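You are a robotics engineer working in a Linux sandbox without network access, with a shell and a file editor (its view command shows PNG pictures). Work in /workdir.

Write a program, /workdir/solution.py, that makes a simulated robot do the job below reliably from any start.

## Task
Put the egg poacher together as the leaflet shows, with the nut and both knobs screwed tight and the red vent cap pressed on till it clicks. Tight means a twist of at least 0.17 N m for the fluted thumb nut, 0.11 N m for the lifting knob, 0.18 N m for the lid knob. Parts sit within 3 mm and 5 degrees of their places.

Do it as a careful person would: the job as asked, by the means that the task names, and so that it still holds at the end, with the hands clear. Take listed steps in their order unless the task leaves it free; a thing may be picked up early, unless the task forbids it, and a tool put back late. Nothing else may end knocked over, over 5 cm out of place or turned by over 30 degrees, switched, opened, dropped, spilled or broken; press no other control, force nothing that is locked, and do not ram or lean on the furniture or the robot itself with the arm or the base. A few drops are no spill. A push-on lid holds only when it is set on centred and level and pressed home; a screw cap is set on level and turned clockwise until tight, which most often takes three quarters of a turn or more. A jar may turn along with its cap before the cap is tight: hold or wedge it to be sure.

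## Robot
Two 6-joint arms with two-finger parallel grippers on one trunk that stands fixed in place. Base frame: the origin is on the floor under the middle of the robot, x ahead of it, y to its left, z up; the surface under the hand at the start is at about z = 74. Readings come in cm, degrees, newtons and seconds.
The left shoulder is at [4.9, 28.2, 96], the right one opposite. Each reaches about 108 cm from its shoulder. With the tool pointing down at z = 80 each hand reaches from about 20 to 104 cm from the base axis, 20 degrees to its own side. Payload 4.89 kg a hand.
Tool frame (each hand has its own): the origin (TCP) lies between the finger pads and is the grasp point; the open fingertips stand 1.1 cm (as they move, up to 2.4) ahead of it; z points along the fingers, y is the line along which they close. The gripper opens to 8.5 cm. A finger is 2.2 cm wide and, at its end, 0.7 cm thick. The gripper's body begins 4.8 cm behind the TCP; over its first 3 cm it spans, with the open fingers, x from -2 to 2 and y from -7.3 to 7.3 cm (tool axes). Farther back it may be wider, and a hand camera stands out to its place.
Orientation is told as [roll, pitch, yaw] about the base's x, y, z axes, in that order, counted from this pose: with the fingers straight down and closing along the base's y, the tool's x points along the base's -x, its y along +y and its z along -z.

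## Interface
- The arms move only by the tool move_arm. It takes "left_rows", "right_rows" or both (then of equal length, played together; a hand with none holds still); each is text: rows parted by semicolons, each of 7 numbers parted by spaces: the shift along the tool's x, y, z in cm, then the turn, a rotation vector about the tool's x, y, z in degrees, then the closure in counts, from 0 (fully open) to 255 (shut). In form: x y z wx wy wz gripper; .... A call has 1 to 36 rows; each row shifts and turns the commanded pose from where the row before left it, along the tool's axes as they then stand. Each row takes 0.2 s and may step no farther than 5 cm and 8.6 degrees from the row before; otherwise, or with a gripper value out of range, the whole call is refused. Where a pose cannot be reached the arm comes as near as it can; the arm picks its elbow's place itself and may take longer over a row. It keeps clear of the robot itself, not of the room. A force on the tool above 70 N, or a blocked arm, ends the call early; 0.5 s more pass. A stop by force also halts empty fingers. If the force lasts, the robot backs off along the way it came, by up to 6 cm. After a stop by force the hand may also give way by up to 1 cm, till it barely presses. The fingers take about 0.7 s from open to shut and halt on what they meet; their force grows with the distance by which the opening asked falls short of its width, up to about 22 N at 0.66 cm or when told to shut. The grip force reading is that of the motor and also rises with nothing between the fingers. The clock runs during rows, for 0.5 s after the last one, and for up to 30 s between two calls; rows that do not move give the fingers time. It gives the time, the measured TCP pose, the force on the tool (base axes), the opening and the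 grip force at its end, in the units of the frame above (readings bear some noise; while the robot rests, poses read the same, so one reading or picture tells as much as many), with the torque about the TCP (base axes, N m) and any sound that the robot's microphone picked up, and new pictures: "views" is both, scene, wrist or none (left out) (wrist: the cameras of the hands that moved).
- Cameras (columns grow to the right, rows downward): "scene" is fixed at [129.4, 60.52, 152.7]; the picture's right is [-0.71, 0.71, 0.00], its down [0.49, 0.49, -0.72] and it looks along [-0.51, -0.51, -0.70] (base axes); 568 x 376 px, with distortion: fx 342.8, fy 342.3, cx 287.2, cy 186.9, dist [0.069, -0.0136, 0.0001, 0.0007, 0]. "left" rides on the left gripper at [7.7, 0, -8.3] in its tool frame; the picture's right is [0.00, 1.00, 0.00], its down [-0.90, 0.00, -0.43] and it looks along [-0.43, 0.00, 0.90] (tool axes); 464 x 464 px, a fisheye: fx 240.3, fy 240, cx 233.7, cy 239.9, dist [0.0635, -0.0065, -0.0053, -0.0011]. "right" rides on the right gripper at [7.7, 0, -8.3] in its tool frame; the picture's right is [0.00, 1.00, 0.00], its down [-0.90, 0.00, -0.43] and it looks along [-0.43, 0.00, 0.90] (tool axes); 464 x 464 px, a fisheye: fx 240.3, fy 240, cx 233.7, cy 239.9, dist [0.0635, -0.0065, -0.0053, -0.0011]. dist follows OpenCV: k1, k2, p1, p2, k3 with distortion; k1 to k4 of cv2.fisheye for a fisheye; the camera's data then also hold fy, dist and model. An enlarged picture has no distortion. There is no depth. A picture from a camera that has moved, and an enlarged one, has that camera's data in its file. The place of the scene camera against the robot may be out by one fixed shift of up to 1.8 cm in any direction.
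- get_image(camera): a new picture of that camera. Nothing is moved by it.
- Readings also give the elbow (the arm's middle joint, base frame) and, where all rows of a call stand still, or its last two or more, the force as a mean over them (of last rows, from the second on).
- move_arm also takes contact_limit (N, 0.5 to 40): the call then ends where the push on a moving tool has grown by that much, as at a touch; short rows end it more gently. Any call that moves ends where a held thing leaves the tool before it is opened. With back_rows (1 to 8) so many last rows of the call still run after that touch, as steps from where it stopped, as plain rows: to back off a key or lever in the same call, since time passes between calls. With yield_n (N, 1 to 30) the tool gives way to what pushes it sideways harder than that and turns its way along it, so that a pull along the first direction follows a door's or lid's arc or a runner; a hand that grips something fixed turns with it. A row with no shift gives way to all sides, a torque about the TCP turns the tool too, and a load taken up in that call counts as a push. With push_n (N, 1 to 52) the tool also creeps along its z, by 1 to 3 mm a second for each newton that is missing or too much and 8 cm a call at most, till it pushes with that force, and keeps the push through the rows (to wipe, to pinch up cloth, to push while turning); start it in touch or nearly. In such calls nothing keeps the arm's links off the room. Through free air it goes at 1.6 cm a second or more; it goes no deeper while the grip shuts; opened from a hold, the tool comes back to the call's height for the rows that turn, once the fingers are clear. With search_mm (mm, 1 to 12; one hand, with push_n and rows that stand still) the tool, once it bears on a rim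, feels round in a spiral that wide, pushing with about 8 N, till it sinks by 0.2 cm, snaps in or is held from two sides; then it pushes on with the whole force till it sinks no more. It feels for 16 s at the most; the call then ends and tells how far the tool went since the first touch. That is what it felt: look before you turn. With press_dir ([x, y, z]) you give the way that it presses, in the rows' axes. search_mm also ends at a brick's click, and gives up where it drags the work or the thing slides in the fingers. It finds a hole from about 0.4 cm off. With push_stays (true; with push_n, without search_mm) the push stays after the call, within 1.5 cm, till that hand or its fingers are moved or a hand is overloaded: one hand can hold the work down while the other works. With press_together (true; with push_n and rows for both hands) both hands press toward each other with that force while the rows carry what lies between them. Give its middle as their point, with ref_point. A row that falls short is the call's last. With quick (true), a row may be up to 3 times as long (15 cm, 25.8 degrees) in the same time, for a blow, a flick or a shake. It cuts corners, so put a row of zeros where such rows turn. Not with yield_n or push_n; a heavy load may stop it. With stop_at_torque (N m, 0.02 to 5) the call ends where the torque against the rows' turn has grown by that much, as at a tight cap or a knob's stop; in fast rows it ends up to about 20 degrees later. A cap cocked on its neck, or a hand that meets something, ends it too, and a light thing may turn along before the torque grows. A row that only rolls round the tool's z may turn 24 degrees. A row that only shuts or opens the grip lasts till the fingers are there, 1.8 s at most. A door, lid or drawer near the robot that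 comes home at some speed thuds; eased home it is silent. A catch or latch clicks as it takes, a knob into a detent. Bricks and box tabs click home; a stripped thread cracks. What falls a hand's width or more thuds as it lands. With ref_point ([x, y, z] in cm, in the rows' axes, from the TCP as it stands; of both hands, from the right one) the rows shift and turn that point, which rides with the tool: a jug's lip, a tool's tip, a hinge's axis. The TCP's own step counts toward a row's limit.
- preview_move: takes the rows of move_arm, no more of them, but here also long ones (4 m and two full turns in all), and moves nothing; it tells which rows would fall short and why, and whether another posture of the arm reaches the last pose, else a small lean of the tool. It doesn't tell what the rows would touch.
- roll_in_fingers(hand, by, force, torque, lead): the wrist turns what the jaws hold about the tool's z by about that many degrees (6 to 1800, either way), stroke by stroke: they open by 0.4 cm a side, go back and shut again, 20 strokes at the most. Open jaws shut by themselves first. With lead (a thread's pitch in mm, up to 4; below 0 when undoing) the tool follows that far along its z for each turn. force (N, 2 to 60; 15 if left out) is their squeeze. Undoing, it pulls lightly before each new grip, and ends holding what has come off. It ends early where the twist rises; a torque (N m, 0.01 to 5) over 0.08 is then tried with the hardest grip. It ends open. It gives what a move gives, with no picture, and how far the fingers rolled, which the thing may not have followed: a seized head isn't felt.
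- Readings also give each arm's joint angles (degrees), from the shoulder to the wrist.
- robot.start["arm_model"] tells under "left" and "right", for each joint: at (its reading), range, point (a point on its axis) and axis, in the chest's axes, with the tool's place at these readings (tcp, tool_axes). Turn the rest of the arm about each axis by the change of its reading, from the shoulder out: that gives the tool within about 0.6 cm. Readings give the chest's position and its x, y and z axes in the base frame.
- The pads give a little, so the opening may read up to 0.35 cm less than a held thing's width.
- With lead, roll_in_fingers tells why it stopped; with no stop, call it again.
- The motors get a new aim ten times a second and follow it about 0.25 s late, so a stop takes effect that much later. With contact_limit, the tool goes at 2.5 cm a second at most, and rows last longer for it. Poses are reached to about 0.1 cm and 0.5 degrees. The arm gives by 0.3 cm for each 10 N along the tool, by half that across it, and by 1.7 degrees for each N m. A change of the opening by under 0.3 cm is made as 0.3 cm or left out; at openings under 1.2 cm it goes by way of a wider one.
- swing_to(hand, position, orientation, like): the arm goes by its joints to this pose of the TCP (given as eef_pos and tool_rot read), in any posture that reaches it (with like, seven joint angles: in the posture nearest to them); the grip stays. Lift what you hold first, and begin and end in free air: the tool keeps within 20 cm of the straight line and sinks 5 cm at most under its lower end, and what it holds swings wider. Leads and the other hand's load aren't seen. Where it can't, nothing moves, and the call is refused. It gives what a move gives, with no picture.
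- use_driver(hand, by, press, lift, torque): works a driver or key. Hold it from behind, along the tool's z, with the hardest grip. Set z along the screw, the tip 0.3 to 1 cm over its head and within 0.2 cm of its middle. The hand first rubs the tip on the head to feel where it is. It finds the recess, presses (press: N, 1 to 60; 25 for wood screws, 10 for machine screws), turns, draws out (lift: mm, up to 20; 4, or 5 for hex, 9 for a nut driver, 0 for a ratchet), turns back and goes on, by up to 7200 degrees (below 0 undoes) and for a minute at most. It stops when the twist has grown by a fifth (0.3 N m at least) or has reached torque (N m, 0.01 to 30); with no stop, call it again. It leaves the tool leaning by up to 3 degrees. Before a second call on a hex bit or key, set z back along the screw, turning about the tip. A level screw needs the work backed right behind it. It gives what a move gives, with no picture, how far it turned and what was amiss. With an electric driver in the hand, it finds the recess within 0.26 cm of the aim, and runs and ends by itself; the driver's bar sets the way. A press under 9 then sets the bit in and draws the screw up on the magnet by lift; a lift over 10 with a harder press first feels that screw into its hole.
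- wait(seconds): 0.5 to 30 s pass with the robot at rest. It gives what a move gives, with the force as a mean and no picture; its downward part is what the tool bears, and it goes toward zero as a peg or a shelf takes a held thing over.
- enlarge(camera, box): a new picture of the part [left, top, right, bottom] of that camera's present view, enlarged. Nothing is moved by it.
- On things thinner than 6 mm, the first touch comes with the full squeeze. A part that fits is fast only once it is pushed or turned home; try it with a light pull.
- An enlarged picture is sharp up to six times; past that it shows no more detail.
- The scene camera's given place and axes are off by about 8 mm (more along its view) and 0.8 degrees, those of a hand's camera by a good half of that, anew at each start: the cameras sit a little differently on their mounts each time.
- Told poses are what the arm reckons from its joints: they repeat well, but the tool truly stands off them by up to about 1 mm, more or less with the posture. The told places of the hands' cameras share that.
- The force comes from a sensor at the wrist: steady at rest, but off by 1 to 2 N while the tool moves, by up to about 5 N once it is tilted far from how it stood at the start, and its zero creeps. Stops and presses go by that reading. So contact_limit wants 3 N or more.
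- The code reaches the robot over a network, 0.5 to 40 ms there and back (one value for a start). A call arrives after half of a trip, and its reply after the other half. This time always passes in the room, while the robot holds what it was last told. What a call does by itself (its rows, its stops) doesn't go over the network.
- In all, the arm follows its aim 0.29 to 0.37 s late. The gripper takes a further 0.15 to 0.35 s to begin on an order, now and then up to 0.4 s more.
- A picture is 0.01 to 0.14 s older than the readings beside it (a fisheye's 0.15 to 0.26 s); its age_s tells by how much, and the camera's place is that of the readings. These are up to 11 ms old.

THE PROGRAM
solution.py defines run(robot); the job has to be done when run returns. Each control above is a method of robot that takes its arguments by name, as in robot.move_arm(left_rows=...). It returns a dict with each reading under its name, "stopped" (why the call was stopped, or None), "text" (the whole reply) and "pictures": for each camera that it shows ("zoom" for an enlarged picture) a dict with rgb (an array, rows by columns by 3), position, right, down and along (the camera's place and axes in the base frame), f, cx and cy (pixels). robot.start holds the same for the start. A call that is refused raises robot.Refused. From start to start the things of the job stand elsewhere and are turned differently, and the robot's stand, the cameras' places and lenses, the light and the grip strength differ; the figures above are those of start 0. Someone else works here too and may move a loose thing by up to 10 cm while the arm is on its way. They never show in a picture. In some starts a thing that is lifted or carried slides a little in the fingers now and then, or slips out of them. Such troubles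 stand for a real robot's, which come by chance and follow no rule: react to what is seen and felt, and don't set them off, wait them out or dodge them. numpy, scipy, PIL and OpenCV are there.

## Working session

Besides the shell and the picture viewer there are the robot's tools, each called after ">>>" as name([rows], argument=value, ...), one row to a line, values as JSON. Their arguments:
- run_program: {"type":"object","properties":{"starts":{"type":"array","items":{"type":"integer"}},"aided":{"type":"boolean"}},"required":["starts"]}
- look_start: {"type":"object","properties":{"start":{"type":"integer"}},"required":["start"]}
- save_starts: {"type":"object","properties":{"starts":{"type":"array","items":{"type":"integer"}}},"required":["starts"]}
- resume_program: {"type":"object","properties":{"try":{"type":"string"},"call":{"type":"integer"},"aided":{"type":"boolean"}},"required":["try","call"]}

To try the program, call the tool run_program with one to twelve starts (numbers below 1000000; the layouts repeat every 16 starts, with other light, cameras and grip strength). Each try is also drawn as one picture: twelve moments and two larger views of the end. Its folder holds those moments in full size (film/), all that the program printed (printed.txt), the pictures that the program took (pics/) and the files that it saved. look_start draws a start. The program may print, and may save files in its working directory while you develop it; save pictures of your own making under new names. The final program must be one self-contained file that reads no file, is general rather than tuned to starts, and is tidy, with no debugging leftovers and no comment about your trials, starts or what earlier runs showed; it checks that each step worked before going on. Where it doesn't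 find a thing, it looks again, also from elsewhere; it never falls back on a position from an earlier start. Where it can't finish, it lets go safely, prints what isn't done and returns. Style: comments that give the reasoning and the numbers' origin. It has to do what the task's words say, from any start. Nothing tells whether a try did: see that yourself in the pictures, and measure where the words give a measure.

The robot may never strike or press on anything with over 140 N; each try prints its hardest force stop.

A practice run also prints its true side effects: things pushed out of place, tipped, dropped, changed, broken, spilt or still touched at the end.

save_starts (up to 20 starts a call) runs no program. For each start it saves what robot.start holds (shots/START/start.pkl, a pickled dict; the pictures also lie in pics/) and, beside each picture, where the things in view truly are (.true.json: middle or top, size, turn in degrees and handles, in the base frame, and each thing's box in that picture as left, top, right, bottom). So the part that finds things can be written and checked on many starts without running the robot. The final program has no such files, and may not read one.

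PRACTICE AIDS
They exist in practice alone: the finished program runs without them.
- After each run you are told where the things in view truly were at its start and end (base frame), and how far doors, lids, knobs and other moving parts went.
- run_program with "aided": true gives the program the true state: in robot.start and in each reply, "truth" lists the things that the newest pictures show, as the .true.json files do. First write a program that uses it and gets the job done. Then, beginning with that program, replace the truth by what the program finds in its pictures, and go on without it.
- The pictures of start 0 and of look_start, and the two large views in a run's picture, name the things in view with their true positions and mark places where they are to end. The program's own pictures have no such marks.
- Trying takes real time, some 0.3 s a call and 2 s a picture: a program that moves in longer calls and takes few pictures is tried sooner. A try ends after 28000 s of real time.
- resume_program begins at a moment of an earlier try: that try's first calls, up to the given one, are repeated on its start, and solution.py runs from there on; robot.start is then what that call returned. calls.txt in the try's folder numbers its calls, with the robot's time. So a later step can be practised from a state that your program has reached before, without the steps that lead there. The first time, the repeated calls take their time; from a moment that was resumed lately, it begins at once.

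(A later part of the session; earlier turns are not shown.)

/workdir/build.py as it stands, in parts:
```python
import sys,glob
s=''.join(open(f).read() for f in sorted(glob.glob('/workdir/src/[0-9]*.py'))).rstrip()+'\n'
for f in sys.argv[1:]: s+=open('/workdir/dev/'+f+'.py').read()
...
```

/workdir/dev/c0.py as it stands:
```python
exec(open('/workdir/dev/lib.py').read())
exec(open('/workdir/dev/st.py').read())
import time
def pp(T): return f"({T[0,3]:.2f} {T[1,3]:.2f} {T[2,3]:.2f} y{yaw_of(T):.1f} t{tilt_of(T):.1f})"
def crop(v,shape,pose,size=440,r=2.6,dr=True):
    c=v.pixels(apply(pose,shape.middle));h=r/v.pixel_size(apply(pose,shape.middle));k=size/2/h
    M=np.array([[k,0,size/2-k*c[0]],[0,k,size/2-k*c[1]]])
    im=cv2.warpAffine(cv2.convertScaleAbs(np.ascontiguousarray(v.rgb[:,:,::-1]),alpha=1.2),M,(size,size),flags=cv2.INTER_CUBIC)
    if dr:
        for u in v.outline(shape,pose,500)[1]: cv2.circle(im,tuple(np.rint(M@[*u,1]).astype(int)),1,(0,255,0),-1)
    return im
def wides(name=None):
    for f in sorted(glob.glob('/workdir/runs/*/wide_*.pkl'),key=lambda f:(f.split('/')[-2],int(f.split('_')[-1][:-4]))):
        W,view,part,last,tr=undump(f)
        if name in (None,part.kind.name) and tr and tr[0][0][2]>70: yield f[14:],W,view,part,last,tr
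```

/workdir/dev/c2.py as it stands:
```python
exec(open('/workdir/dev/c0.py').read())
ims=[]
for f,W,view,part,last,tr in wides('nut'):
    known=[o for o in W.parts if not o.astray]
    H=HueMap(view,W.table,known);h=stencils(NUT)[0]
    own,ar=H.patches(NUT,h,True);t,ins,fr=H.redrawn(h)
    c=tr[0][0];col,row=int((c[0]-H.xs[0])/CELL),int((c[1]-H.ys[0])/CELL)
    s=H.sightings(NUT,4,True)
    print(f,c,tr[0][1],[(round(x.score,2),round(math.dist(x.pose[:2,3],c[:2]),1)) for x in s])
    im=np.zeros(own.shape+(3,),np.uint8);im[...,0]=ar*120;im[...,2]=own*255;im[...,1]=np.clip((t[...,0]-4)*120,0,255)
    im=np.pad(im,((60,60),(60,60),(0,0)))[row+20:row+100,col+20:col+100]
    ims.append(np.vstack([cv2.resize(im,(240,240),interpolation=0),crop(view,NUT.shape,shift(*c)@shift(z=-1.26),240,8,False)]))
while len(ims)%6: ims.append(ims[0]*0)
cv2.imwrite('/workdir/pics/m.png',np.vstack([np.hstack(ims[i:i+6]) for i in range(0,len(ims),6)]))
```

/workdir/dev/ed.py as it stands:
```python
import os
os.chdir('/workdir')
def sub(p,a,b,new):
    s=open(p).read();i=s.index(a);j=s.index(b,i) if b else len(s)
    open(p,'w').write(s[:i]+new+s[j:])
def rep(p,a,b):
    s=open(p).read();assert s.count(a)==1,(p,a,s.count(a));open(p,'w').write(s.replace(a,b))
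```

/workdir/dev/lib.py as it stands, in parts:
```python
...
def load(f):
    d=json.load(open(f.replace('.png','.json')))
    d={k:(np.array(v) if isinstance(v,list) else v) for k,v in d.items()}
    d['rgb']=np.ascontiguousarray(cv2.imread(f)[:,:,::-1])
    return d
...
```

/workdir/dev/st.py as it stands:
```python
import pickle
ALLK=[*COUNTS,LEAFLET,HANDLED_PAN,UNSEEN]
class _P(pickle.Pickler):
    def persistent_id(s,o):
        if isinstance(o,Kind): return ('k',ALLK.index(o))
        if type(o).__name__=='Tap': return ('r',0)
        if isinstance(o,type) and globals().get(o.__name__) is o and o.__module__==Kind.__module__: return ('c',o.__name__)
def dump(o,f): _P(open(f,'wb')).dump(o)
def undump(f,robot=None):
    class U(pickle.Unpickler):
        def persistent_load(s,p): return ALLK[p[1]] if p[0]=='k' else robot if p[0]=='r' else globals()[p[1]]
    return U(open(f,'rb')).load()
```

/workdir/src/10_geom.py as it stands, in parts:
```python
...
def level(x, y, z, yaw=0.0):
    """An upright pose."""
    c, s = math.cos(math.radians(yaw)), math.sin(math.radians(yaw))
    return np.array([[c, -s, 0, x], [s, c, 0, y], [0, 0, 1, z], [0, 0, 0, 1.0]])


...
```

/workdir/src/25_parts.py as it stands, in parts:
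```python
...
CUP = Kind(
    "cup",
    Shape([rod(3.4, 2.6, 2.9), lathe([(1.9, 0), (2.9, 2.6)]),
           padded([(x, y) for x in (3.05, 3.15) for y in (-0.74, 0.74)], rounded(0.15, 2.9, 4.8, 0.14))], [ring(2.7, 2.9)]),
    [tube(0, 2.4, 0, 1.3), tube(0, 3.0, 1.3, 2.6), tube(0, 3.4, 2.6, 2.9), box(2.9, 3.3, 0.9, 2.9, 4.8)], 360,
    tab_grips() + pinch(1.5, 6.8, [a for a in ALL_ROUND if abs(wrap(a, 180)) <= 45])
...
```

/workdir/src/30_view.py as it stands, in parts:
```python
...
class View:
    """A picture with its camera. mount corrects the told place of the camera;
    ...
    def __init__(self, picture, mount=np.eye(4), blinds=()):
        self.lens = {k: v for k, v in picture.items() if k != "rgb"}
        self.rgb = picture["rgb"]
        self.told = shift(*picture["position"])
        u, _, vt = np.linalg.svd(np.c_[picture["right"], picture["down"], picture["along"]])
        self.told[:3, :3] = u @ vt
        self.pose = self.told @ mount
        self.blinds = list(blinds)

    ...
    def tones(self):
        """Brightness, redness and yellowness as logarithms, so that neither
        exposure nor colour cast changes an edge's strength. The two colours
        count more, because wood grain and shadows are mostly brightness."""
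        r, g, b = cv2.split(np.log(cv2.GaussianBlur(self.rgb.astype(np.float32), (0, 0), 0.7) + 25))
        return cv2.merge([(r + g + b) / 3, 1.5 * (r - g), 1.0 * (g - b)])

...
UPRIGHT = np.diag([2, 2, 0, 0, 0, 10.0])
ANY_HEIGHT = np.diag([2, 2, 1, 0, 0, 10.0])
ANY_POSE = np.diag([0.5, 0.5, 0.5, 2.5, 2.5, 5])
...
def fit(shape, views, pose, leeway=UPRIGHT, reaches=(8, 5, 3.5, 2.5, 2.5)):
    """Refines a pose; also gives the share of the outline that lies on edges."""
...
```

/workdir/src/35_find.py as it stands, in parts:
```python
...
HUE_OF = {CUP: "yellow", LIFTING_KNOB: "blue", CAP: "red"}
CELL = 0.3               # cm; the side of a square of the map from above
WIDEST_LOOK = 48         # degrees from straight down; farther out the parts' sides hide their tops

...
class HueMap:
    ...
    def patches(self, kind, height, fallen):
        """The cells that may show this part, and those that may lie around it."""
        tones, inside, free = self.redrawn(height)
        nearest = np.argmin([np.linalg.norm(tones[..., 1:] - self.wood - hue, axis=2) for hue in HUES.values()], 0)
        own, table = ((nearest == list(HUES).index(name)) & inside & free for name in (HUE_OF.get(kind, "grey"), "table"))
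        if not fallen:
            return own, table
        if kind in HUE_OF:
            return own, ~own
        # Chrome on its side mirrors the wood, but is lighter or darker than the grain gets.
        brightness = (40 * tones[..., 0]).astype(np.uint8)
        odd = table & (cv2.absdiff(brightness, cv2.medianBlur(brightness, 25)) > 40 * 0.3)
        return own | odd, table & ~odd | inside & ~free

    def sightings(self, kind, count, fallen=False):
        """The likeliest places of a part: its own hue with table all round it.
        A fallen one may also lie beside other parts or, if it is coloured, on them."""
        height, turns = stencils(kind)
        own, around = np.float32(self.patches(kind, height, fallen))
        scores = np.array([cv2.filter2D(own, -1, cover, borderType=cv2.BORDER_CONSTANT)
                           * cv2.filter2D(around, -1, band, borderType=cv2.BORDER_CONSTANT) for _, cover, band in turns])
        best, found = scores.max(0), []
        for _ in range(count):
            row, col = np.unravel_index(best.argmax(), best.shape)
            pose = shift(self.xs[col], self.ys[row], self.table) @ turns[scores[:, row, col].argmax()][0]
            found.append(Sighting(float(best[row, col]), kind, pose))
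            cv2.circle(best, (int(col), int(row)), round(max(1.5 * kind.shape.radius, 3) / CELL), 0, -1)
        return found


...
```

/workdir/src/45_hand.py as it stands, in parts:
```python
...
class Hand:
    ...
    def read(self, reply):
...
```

View /workdir/pics/m.png

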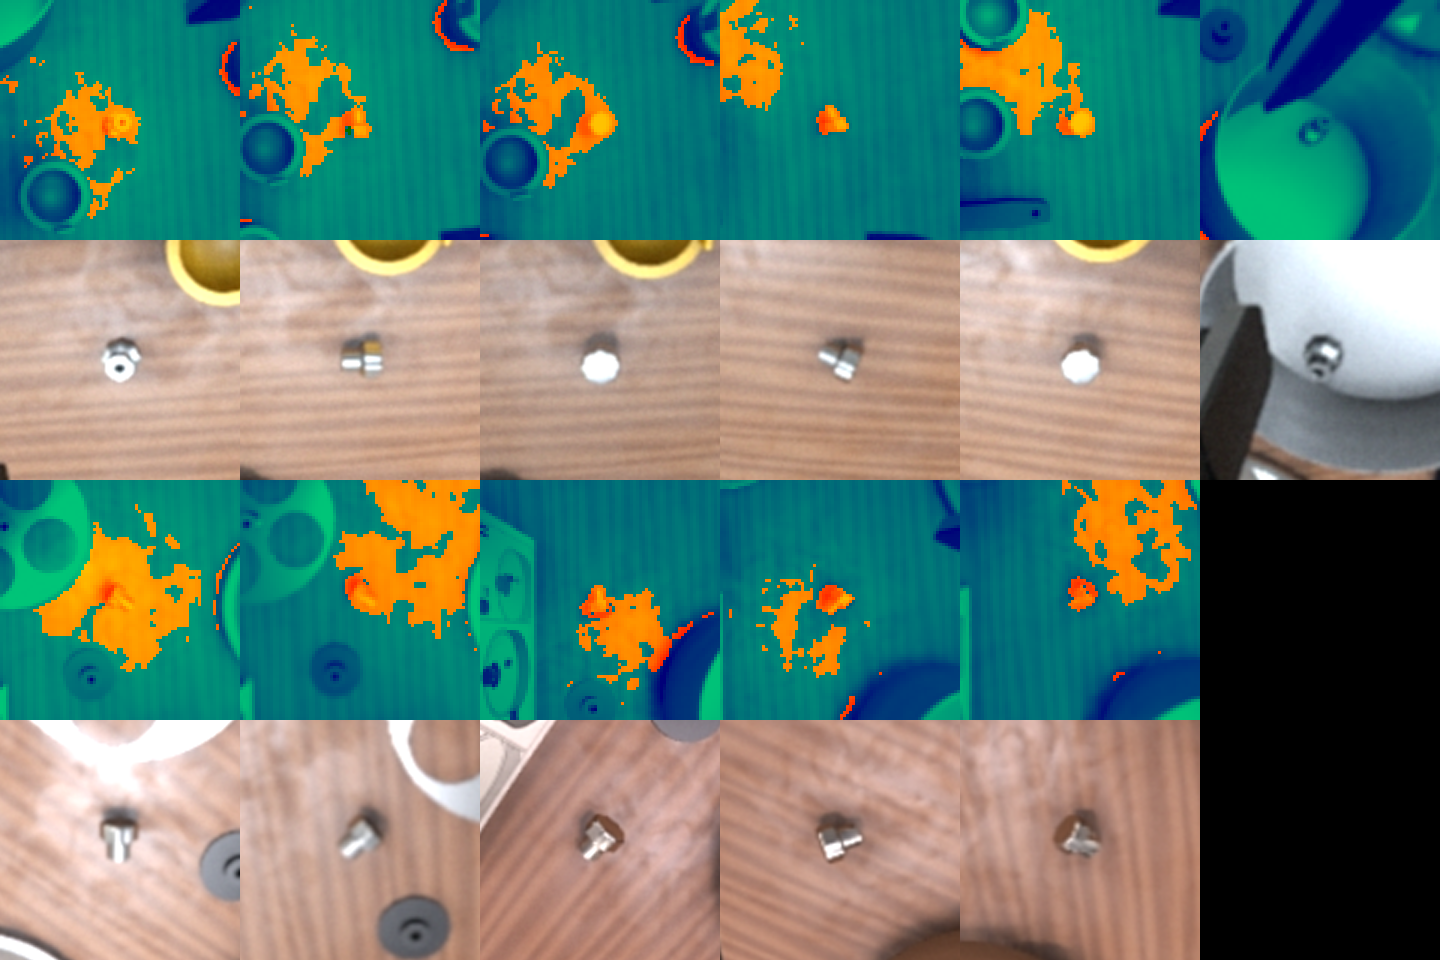

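View /workdir/pics/m2.png

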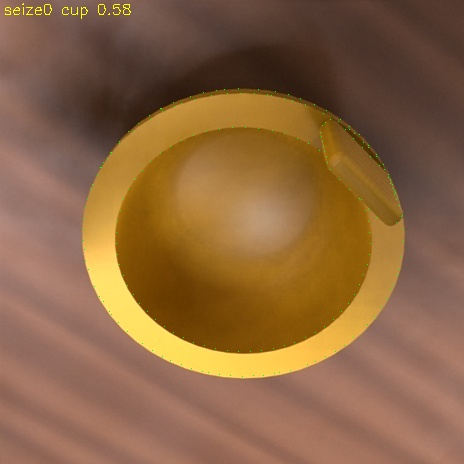

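```bash
cd /workdir; grep "^SURVEY" runs/024_start30/log.txt | sed 's/.*mounts/mounts/'; grep "^see seize\|^TAKE" runs/024_start30/log.txt | awk '/^TAKE/{h=($0~/right/)?"R":"L"} /^see/{print h,$3,$4,$NF}' | sort | uniq -c | sort -k2,3 | grep "R " | head -30; cat > /tmp/t.py <<'E'
exec(open('/workdir/dev/c0.py').read())
import re
fs=sorted(glob.glob('/workdir/runs/024_start30/pics/*_zoom.json'))
W=undump(sorted(glob.glob('/workdir/runs/024_start30/state_*.pkl'))[0])
for f in fs:
    d=json.load(open(f))
    if abs(d['position'][2]-90.3)<0.5 and math.dist(d['position'][:2],(45.7,1.6))<1.5:
        v=View(load(f.replace('.json','.png')),W.hands[1].mount)
        p=level(52.05,6.1,73.96,168.7)
        for lw in (UPRIGHT,ANY_HEIGHT,ANY_POSE):
            q,s=fit(CUP.shape,[v],p,lw);print(f,pp(q),s)
E
python3 /tmp/t.py
```

```text
mounts [-0.05 0.18 0.21 0.42 0.07 -0.52] [0.42 0.30 -0.48 -0.21 0.42 -0.46] (112s)
      1 R cup (52.05 0.58
      1 R lid (64.49 0.92
      1 R lid (64.51 0.92
      1 R lid (76.57 0.77
      1 R lid (76.69 0.63
      1 R lid knob 0.84
      1 R lid knob 0.95
      1 R nut (50.69 0.71
      1 R nut (50.74 0.69
      1 R nut (54.80 0.26
      1 R nut (54.82 0.26
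      1 R trivet (70.14 0.61
      1 R trivet (70.18 0.77
/workdir/runs/024_start30/pics/938_zoom.json (52.05 6.10 73.96 y168.7 t0.0) 0.5734193325042725
/workdir/runs/024_start30/pics/938_zoom.json (52.02 6.09 74.08 y169.5 t0.0) 0.9399230480194092
/workdir/runs/024_start30/pics/938_zoom.json (52.03 6.10 74.07 y169.1 t0.2) 0.925530195236206
```

```bash
cd /workdir; cat > /tmp/e4.py <<'E'
exec(open('/workdir/dev/ed.py').read())
S='/workdir/src/'
F=S+'35_find.py'
sub(F,'        if kind in HUE_OF:\n            return own, ~own','    def sightings','''        if kind in HUE_OF:
            return own, ~own
        if not kind.girth:
            return own, table | inside & ~free
        # Chrome mirrors the wood, and the table's gloss is grey too. But a small
        # part stands out from what is around it by more than the grain does.
        brightness = (40 * tones[..., 0]).astype(np.uint8)
        odd = np.clip(cv2.absdiff(brightness, cv2.medianBlur(brightness, 25)) / 40 / GRAIN - 1, 0, 1) * free
        return odd * inside, (1 - odd) * inside

''')
rep(F,'WIDEST_LOOK = 48 ','GRAIN = 0.15             # the wood is up to this much lighter or darker than its mean, as a logarithm\nWIDEST_LOOK = 48 ')
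E
python3 /tmp/e4.py; sed -i "s/wides('nut')/[w for w in wides() if w[3].kind in (NUT,LID_KNOB,GUARD)]/; s/stencils(NUT)/stencils(part.kind)/; s/patches(NUT/patches(part.kind/; s/sightings(NUT/sightings(part.kind/" dev/c2.py; python3 dev/c2.py
```

```text
024_start24/wide_121.pkl [72.2, 29.4, 75.2] 180 [(0.52, 0.9), (0.41, 12.3), (0.35, 35.5), (0.32, 23.9)]
024_start24/wide_153.pkl [74.9, 34.2, 75.3] 95 [(0.56, 1.3), (0.42, 31.8), (0.35, 11.9), (0.31, 12.7)]
024_start24/wide_192.pkl [74.5, 32.9, 75.2] 0 [(0.78, 0.7), (0.43, 32.8), (0.36, 11.8), (0.34, 27.4)]
024_start24/wide_305.pkl [83.6, 47.1, 75.1] 70 [(0.67, 31.3), (0.58, 1.2), (0.41, 22.6), (0.37, 19.9)]
024_start24/wide_344.pkl [74.5, 47.8, 75.2] 0 [(0.78, 0.7), (0.77, 24.8), (0.37, 18.5), (0.35, 22.4)]
024_start24/wide_389.pkl [58.8, 9.9, 75.7] 180 [(0.82, 19.2), (0.64, 39.0), (0.46, 27.8), (0.46, 13.1)]
024_start24/wide_421.pkl [52.3, -9.6, 75.3] 95 [(0.62, 1.7), (0.57, 16.6), (0.46, 31.5), (0.39, 32.6)]
024_start24/wide_449.pkl [52.3, -9.6, 75.3] 95 [(0.54, 1.7), (0.53, 37.3), (0.47, 31.2), (0.44, 33.8)]
024_start30/wide_531.pkl [50.7, -17.5, 75.1] 70 [(0.83, 25.8), (0.6, 0.9), (0.53, 20.3), (0.35, 40.2)]
024_start30/wide_559.pkl [55.9, -23.6, 75.1] 70 [(0.72, 1.1), (0.46, 27.4), (0.4, 17.0), (0.39, 21.8)]
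024_start30/wide_569.pkl [55.9, -23.6, 75.1] 70 [(0.77, 35.4), (0.62, 31.6), (0.59, 1.3), (0.57, 30.9)]
024_start30/wide_670.pkl [65.6, 26.9, 75.6] 63 [(0.91, 0.9), (0.59, 18.3), (0.38, 8.1), (0.34, 21.6)]
024_start30/wide_697.pkl [66.1, 30.5, 75.5] 0 [(0.64, 22.3), (0.48, 1.6), (0.38, 10.9), (0.38, 25.6)]
024_start30/wide_791.pkl [84.0, 43.2, 75.5] 180 [(0.63, 38.7), (0.39, 26.0), (0.35, 2.0), (0.28, 10.6)]
024_start30/wide_810.pkl [84.0, 43.2, 75.5] 180 [(0.6, 2.1), (0.27, 19.4), (0.22, 35.8), (0.21, 40.8)]
024_start30/wide_837.pkl [72.4, 40.7, 75.6] 64 [(0.82, 1.0), (0.64, 32.0), (0.39, 19.6), (0.38, 8.3)]
024_start30/wide_863.pkl [72.2, 39.3, 75.5] 0 [(0.67, 30.9), (0.44, 1.4), (0.4, 9.5), (0.39, 18.5)]
```

View /workdir/pics/m.png

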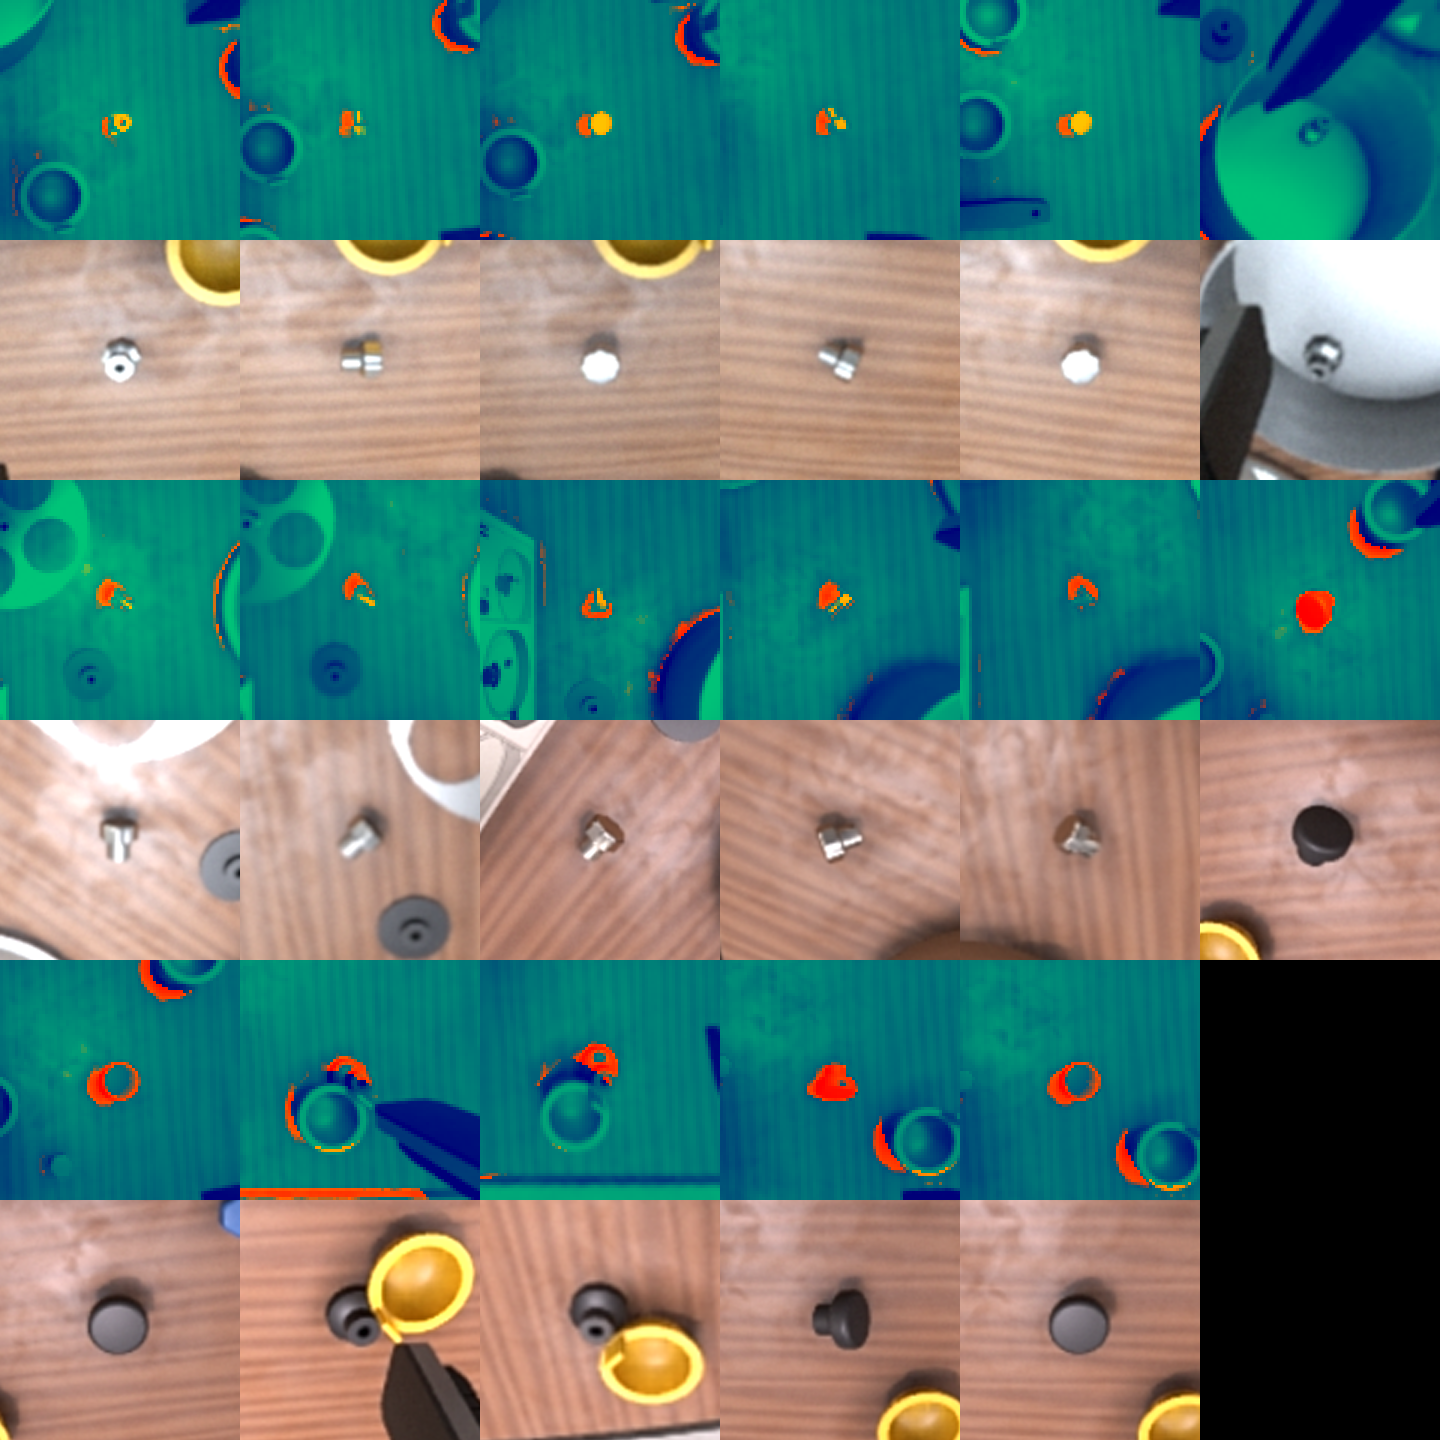

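```bash
cd /workdir; ls; wc -l src/*; cat build.py
```

```text
build.py
dev
pics
runs
shots
solution.py
src
src_bak_ctx7
start0
    12 src/00_head.py
    79 src/10_geom.py
   152 src/20_shape.py
   246 src/25_parts.py
   252 src/30_view.py
   176 src/35_find.py
   101 src/40_arm.py
   159 src/45_hand.py
   350 src/50_plan.py
   304 src/60_work.py
   145 src/70_fit.py
   411 src/80_job.py
  2387 total
import sys,glob
s=''.join(open(f).read() for f in sorted(glob.glob('/workdir/src/[0-9]*.py'))).rstrip()+'\n'
for f in sys.argv[1:]: s+=open('/workdir/dev/'+f+'.py').read()
open('/workdir/solution.py','w').write(s)
compile(s,'solution.py','exec')
```

```bash
cd /workdir; cat src/00_head.py src/10_geom.py src/20_shape.py
```

```text
import copy
import itertools
import math
from collections import namedtuple
from functools import cached_property, lru_cache

import cv2
import numpy as np
from scipy.spatial import ConvexHull
from scipy.spatial.transform import Rotation


# ----------------------------------------------------------------------------
# Poses: 4x4 matrices in the base frame; lengths in cm, angles in degrees
# ----------------------------------------------------------------------------

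# The tool's axes at roll = pitch = yaw = 0, as the interface defines them.
TOOL_DOWN = np.diag([-1.0, 1.0, -1.0, 1.0])


def shift(x=0.0, y=0.0, z=0.0):
    T = np.eye(4)
    T[:3, 3] = x, y, z
    return T


def turn(x=0.0, y=0.0, z=0.0):
    """The pose that turns by this rotation vector."""
    T = np.eye(4)
    T[:3, :3] = cv2.Rodrigues(np.radians([x, y, z]))[0]
    return T


def level(x, y, z, yaw=0.0):
    """An upright pose."""
    c, s = math.cos(math.radians(yaw)), math.sin(math.radians(yaw))
    return np.array([[c, -s, 0, x], [s, c, 0, y], [0, 0, 1, z], [0, 0, 0, 1.0]])


def tool_pose(point, yaw, lean=0.0):
    """Fingers down; with lean they point that far toward the heading yaw."""
    return level(*point, yaw) @ turn(y=-lean) @ TOOL_DOWN


def inv(T):
    out = np.eye(4)
    out[:3, :3] = T[:3, :3].T
    out[:3, 3] = -T[:3, :3].T @ T[:3, 3]
    return out


def raised(poses, height):
    return shift(z=height) @ poses


def apply(T, points):
    return np.asarray(points, float) @ T[:3, :3].T + T[:3, 3]


def nudge(six):
    """The pose of a small shift and rotation vector."""
    return shift(*six[:3]) @ turn(*six[3:])


def six_of(T):
    return np.r_[T[:3, 3], Rotation.from_matrix(T[:3, :3]).as_rotvec(degrees=True)]


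def wrap(angle, period=360.0):
    return (angle + period / 2) % period - period / 2


def yaw_of(T):
    """The heading of a part or tool, from its y axis, which a lean leaves alone."""
    return math.degrees(math.atan2(-T[0, 1], T[1, 1]))


def tilt_of(T):
    return math.degrees(math.acos(np.clip(T[2, 2], -1, 1)))


def gap(A, B):
    """How far apart two poses are: (cm, degrees)."""
    d = six_of(inv(A) @ B)
    return np.linalg.norm(d[:3]), np.linalg.norm(d[3:])


def flat_gap(A, B):
    return math.hypot(A[0, 3] - B[0, 3], A[1, 3] - B[1, 3])


# ----------------------------------------------------------------------------
# Shapes: unions of convex solids, plus crisp lines such as the rims of holes
# ----------------------------------------------------------------------------

def ring(radius, z, x=0.0, y=0.0, n=48):
    a = np.arange(n) * 2 * np.pi / n
    return np.c_[x + radius * np.cos(a), y + radius * np.sin(a), np.full(n, float(z))]


def lathe(profile, x=0.0, y=0.0, n=48):
    """The corners of a turned solid, from its (radius, height) pairs."""
    return np.vstack([ring(r, z, x, y, n) for r, z in profile])


def rod(radius, z0, z1, x=0.0, y=0.0, n=48):
    return lathe([(radius, z0), (radius, z1)], x, y, n)


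def rounded(radius, z0, z1, fillet, below=0.0):
    """The profile of a rod whose upper and lower edges are rounded."""
    a = np.radians([0, 22.5, 45, 67.5, 90])
    top = zip(radius - fillet * (1 - np.cos(a)), z1 - fillet * (1 - np.sin(a)))
    foot = zip(radius - below * (1 - np.cos(a)), z0 + below * (1 - np.sin(a)))
    return [*(foot if below else [(radius, z0)]), *top]


def prism(outline, z0, z1):
    return np.array([(x, y, z) for z in (z0, z1) for x, y in outline], float)


def block(x0, x1, y0, y1, z0, z1):
    return prism([(x0, y0), (x1, y0), (x1, y1), (x0, y1)], z0, z1)


def stud(radius, z0, z1, x=0.0):
    """A pin or a threaded stud, with its chamfer."""
    return lathe([(radius, z0), (radius, z1 - 0.12), (radius - 0.11, z1)], x, n=24)


def padded(points, profile):
    """A polygon with round corners: the profile turned about each of its points."""
    return np.vstack([lathe(profile, x, y, n=24) for x, y, *_ in points])


class Solid:
    """A convex solid: its faces' planes, and the two faces beside each edge.
    windows are upright holes (x, y, top, radius) through which one sees past it."""

    def __init__(self, corners, windows=()):
        self.corners, self.windows = corners, windows
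        self.middle = corners.mean(0)
        self.radius = np.linalg.norm(corners - self.middle, axis=1).max()
        hull = ConvexHull(corners)
        faces, (a, k) = hull.equations, np.nonzero(hull.neighbors >= 0)
        b = hull.neighbors[a, k]
        bend = np.einsum("ij,ij->i", faces[a, :3], faces[b, :3])
        keep = (a < b) & (bend < 0.99999)
        a, b, k = a[keep], b[keep], k[keep]
        self.ends = np.c_[hull.simplices[a, (k + 1) % 3], hull.simplices[a, (k + 2) % 3]]
        self.sides = faces[a], faces[b]
        self.crisp = bend[keep] < 0.5          # bent by over 60 degrees
        self.planes = np.unique(faces.round(5), axis=0)

    def edges(self, eye):
        """The outline as seen from eye, and the crisp edges that face it."""
        a, b = (side[:, :3] @ eye + side[:, 3] > 0 for side in self.sides)
        return self.ends[(a != b) | (self.crisp & a)]

    def hides(self, points, eye, swell=-0.02):
        """Which lines of sight pass through the solid, grown by swell."""
        rays = eye - points
        miss = np.linalg.norm(np.cross(rays, self.middle - points), axis=1) / np.linalg.norm(rays, axis=1)
        hidden = miss < self.radius + 0.3
        for x, y, top, radius in self.windows:
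            heights = np.array([np.full(len(points), top), np.maximum(points[:, 2], self.corners[:, 2].min())])
            through = points + rays * ((heights - points[:, 2]) / rays[:, 2])[..., None]
            hidden &= np.hypot(through[..., 0] - x, through[..., 1] - y).max(0) > radius - swell
        at_point = points[hidden] @ self.planes[:, :3].T + self.planes[:, 3] - swell
        slope = rays[hidden] @ self.planes[:, :3].T
        cross = -at_point / np.where(abs(slope) < 1e-9, 1e-9, slope)
        enter = np.where(slope <= -1e-9, cross, 0).max(1)
        leave = np.where(slope > -1e-9, cross, 1).min(1)
        hidden[hidden] = np.maximum(enter, 0) < np.minimum(leave, 1)
        return hidden


class Shape:
    """What a camera sees of a part. While it stands upright, edges below floor
    are left out, since shadows and the table's reflection blur them."""

    def __init__(self, solids, lines=(), floor=0.05):
        self.solids = [s if isinstance(s, Solid) else Solid(s) for s in solids]
        self.floor = floor
        pieces = [s.corners for s in self.solids] + list(lines)
        self.corners = np.vstack(pieces)
        self.first = np.cumsum([0] + [len(p) for p in pieces])
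        loops = [np.arange(a, b) for a, b in zip(self.first[len(solids):], self.first[len(solids) + 1:])]
        self.lines = [np.c_[i, np.roll(i, -1)] for i in loops]
        low, high = self.corners.min(0), self.corners.max(0)
        self.middle, self.radius = (low + high) / 2, max(high - low) / 2

    def edge_points(self, eye, spacing):
        """Points on the edges that face eye, and the edges' directions."""
        ends = np.vstack([s.edges(eye) + i for s, i in zip(self.solids, self.first)] + self.lines)
        a, b = self.corners[ends[:, 0]], self.corners[ends[:, 1]]
        length = np.linalg.norm(b - a, axis=1)
        total = np.cumsum(length)
        at = np.arange(spacing / 2, total[-1], spacing)
        k = np.searchsorted(total, at)
        along = (b - a)[k] / length[k, None]
        return b[k] - along * (total[k] - at)[:, None], along

    def lowest(self, pose):
        return min(apply(pose, self.corners)[:, 2].min(), pose[2, 3])

    def resting(self, pose, floor):
        """The pose raised or lowered till the shape touches this level."""
        return raised(pose, floor - self.lowest(pose))

    def about_middle(self, x=0.0, y=0.0, z=0.0):
        """The pose that turns the shape about its middle by this rotation vector."""
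        return shift(*self.middle) @ turn(x, y, z) @ shift(*-self.middle)

    def unhidden(self, points, eye):
        seen = np.ones(len(points), bool)
        for solid in self.solids:
            seen[seen] = ~solid.hides(points[seen], eye)
        return seen


def tube(r0, r1, z0, z1, x=0.0):
    """A round obstacle: (is round, middle, middle radius, half sizes)."""
    return np.array([1, x, 0, (z0 + z1) / 2, (r0 + r1) / 2 if r0 else 0, (r1 - r0) / 2 if r0 else r1, 99, (z1 - z0) / 2]), 0


def box(x0, x1, half_width, z0, z1, yaw=0.0):
    """A square obstacle, told like a round one; yaw turns it about the part's axis."""
    return np.array([0, (x0 + x1) / 2, 0, (z0 + z1) / 2, 0, (x1 - x0) / 2, half_width, (z1 - z0) / 2]), yaw


def distance_to(body, pose, points):
    """The signed distance of each point from the obstacles that make up a body."""
    best = np.inf
    for (is_round, x, y, z, radius, *half), yaw in body:
        p = apply(inv(pose @ level(0, 0, 0, yaw)), points) - (x, y, z)
        if is_round:
            p[..., 0] = np.hypot(p[..., 0], p[..., 1]) - radius
        out = abs(p) - half
        best = np.minimum(best, np.linalg.norm(np.maximum(out, 0), axis=-1) + np.minimum(out.max(-1), 0))
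    return best
```

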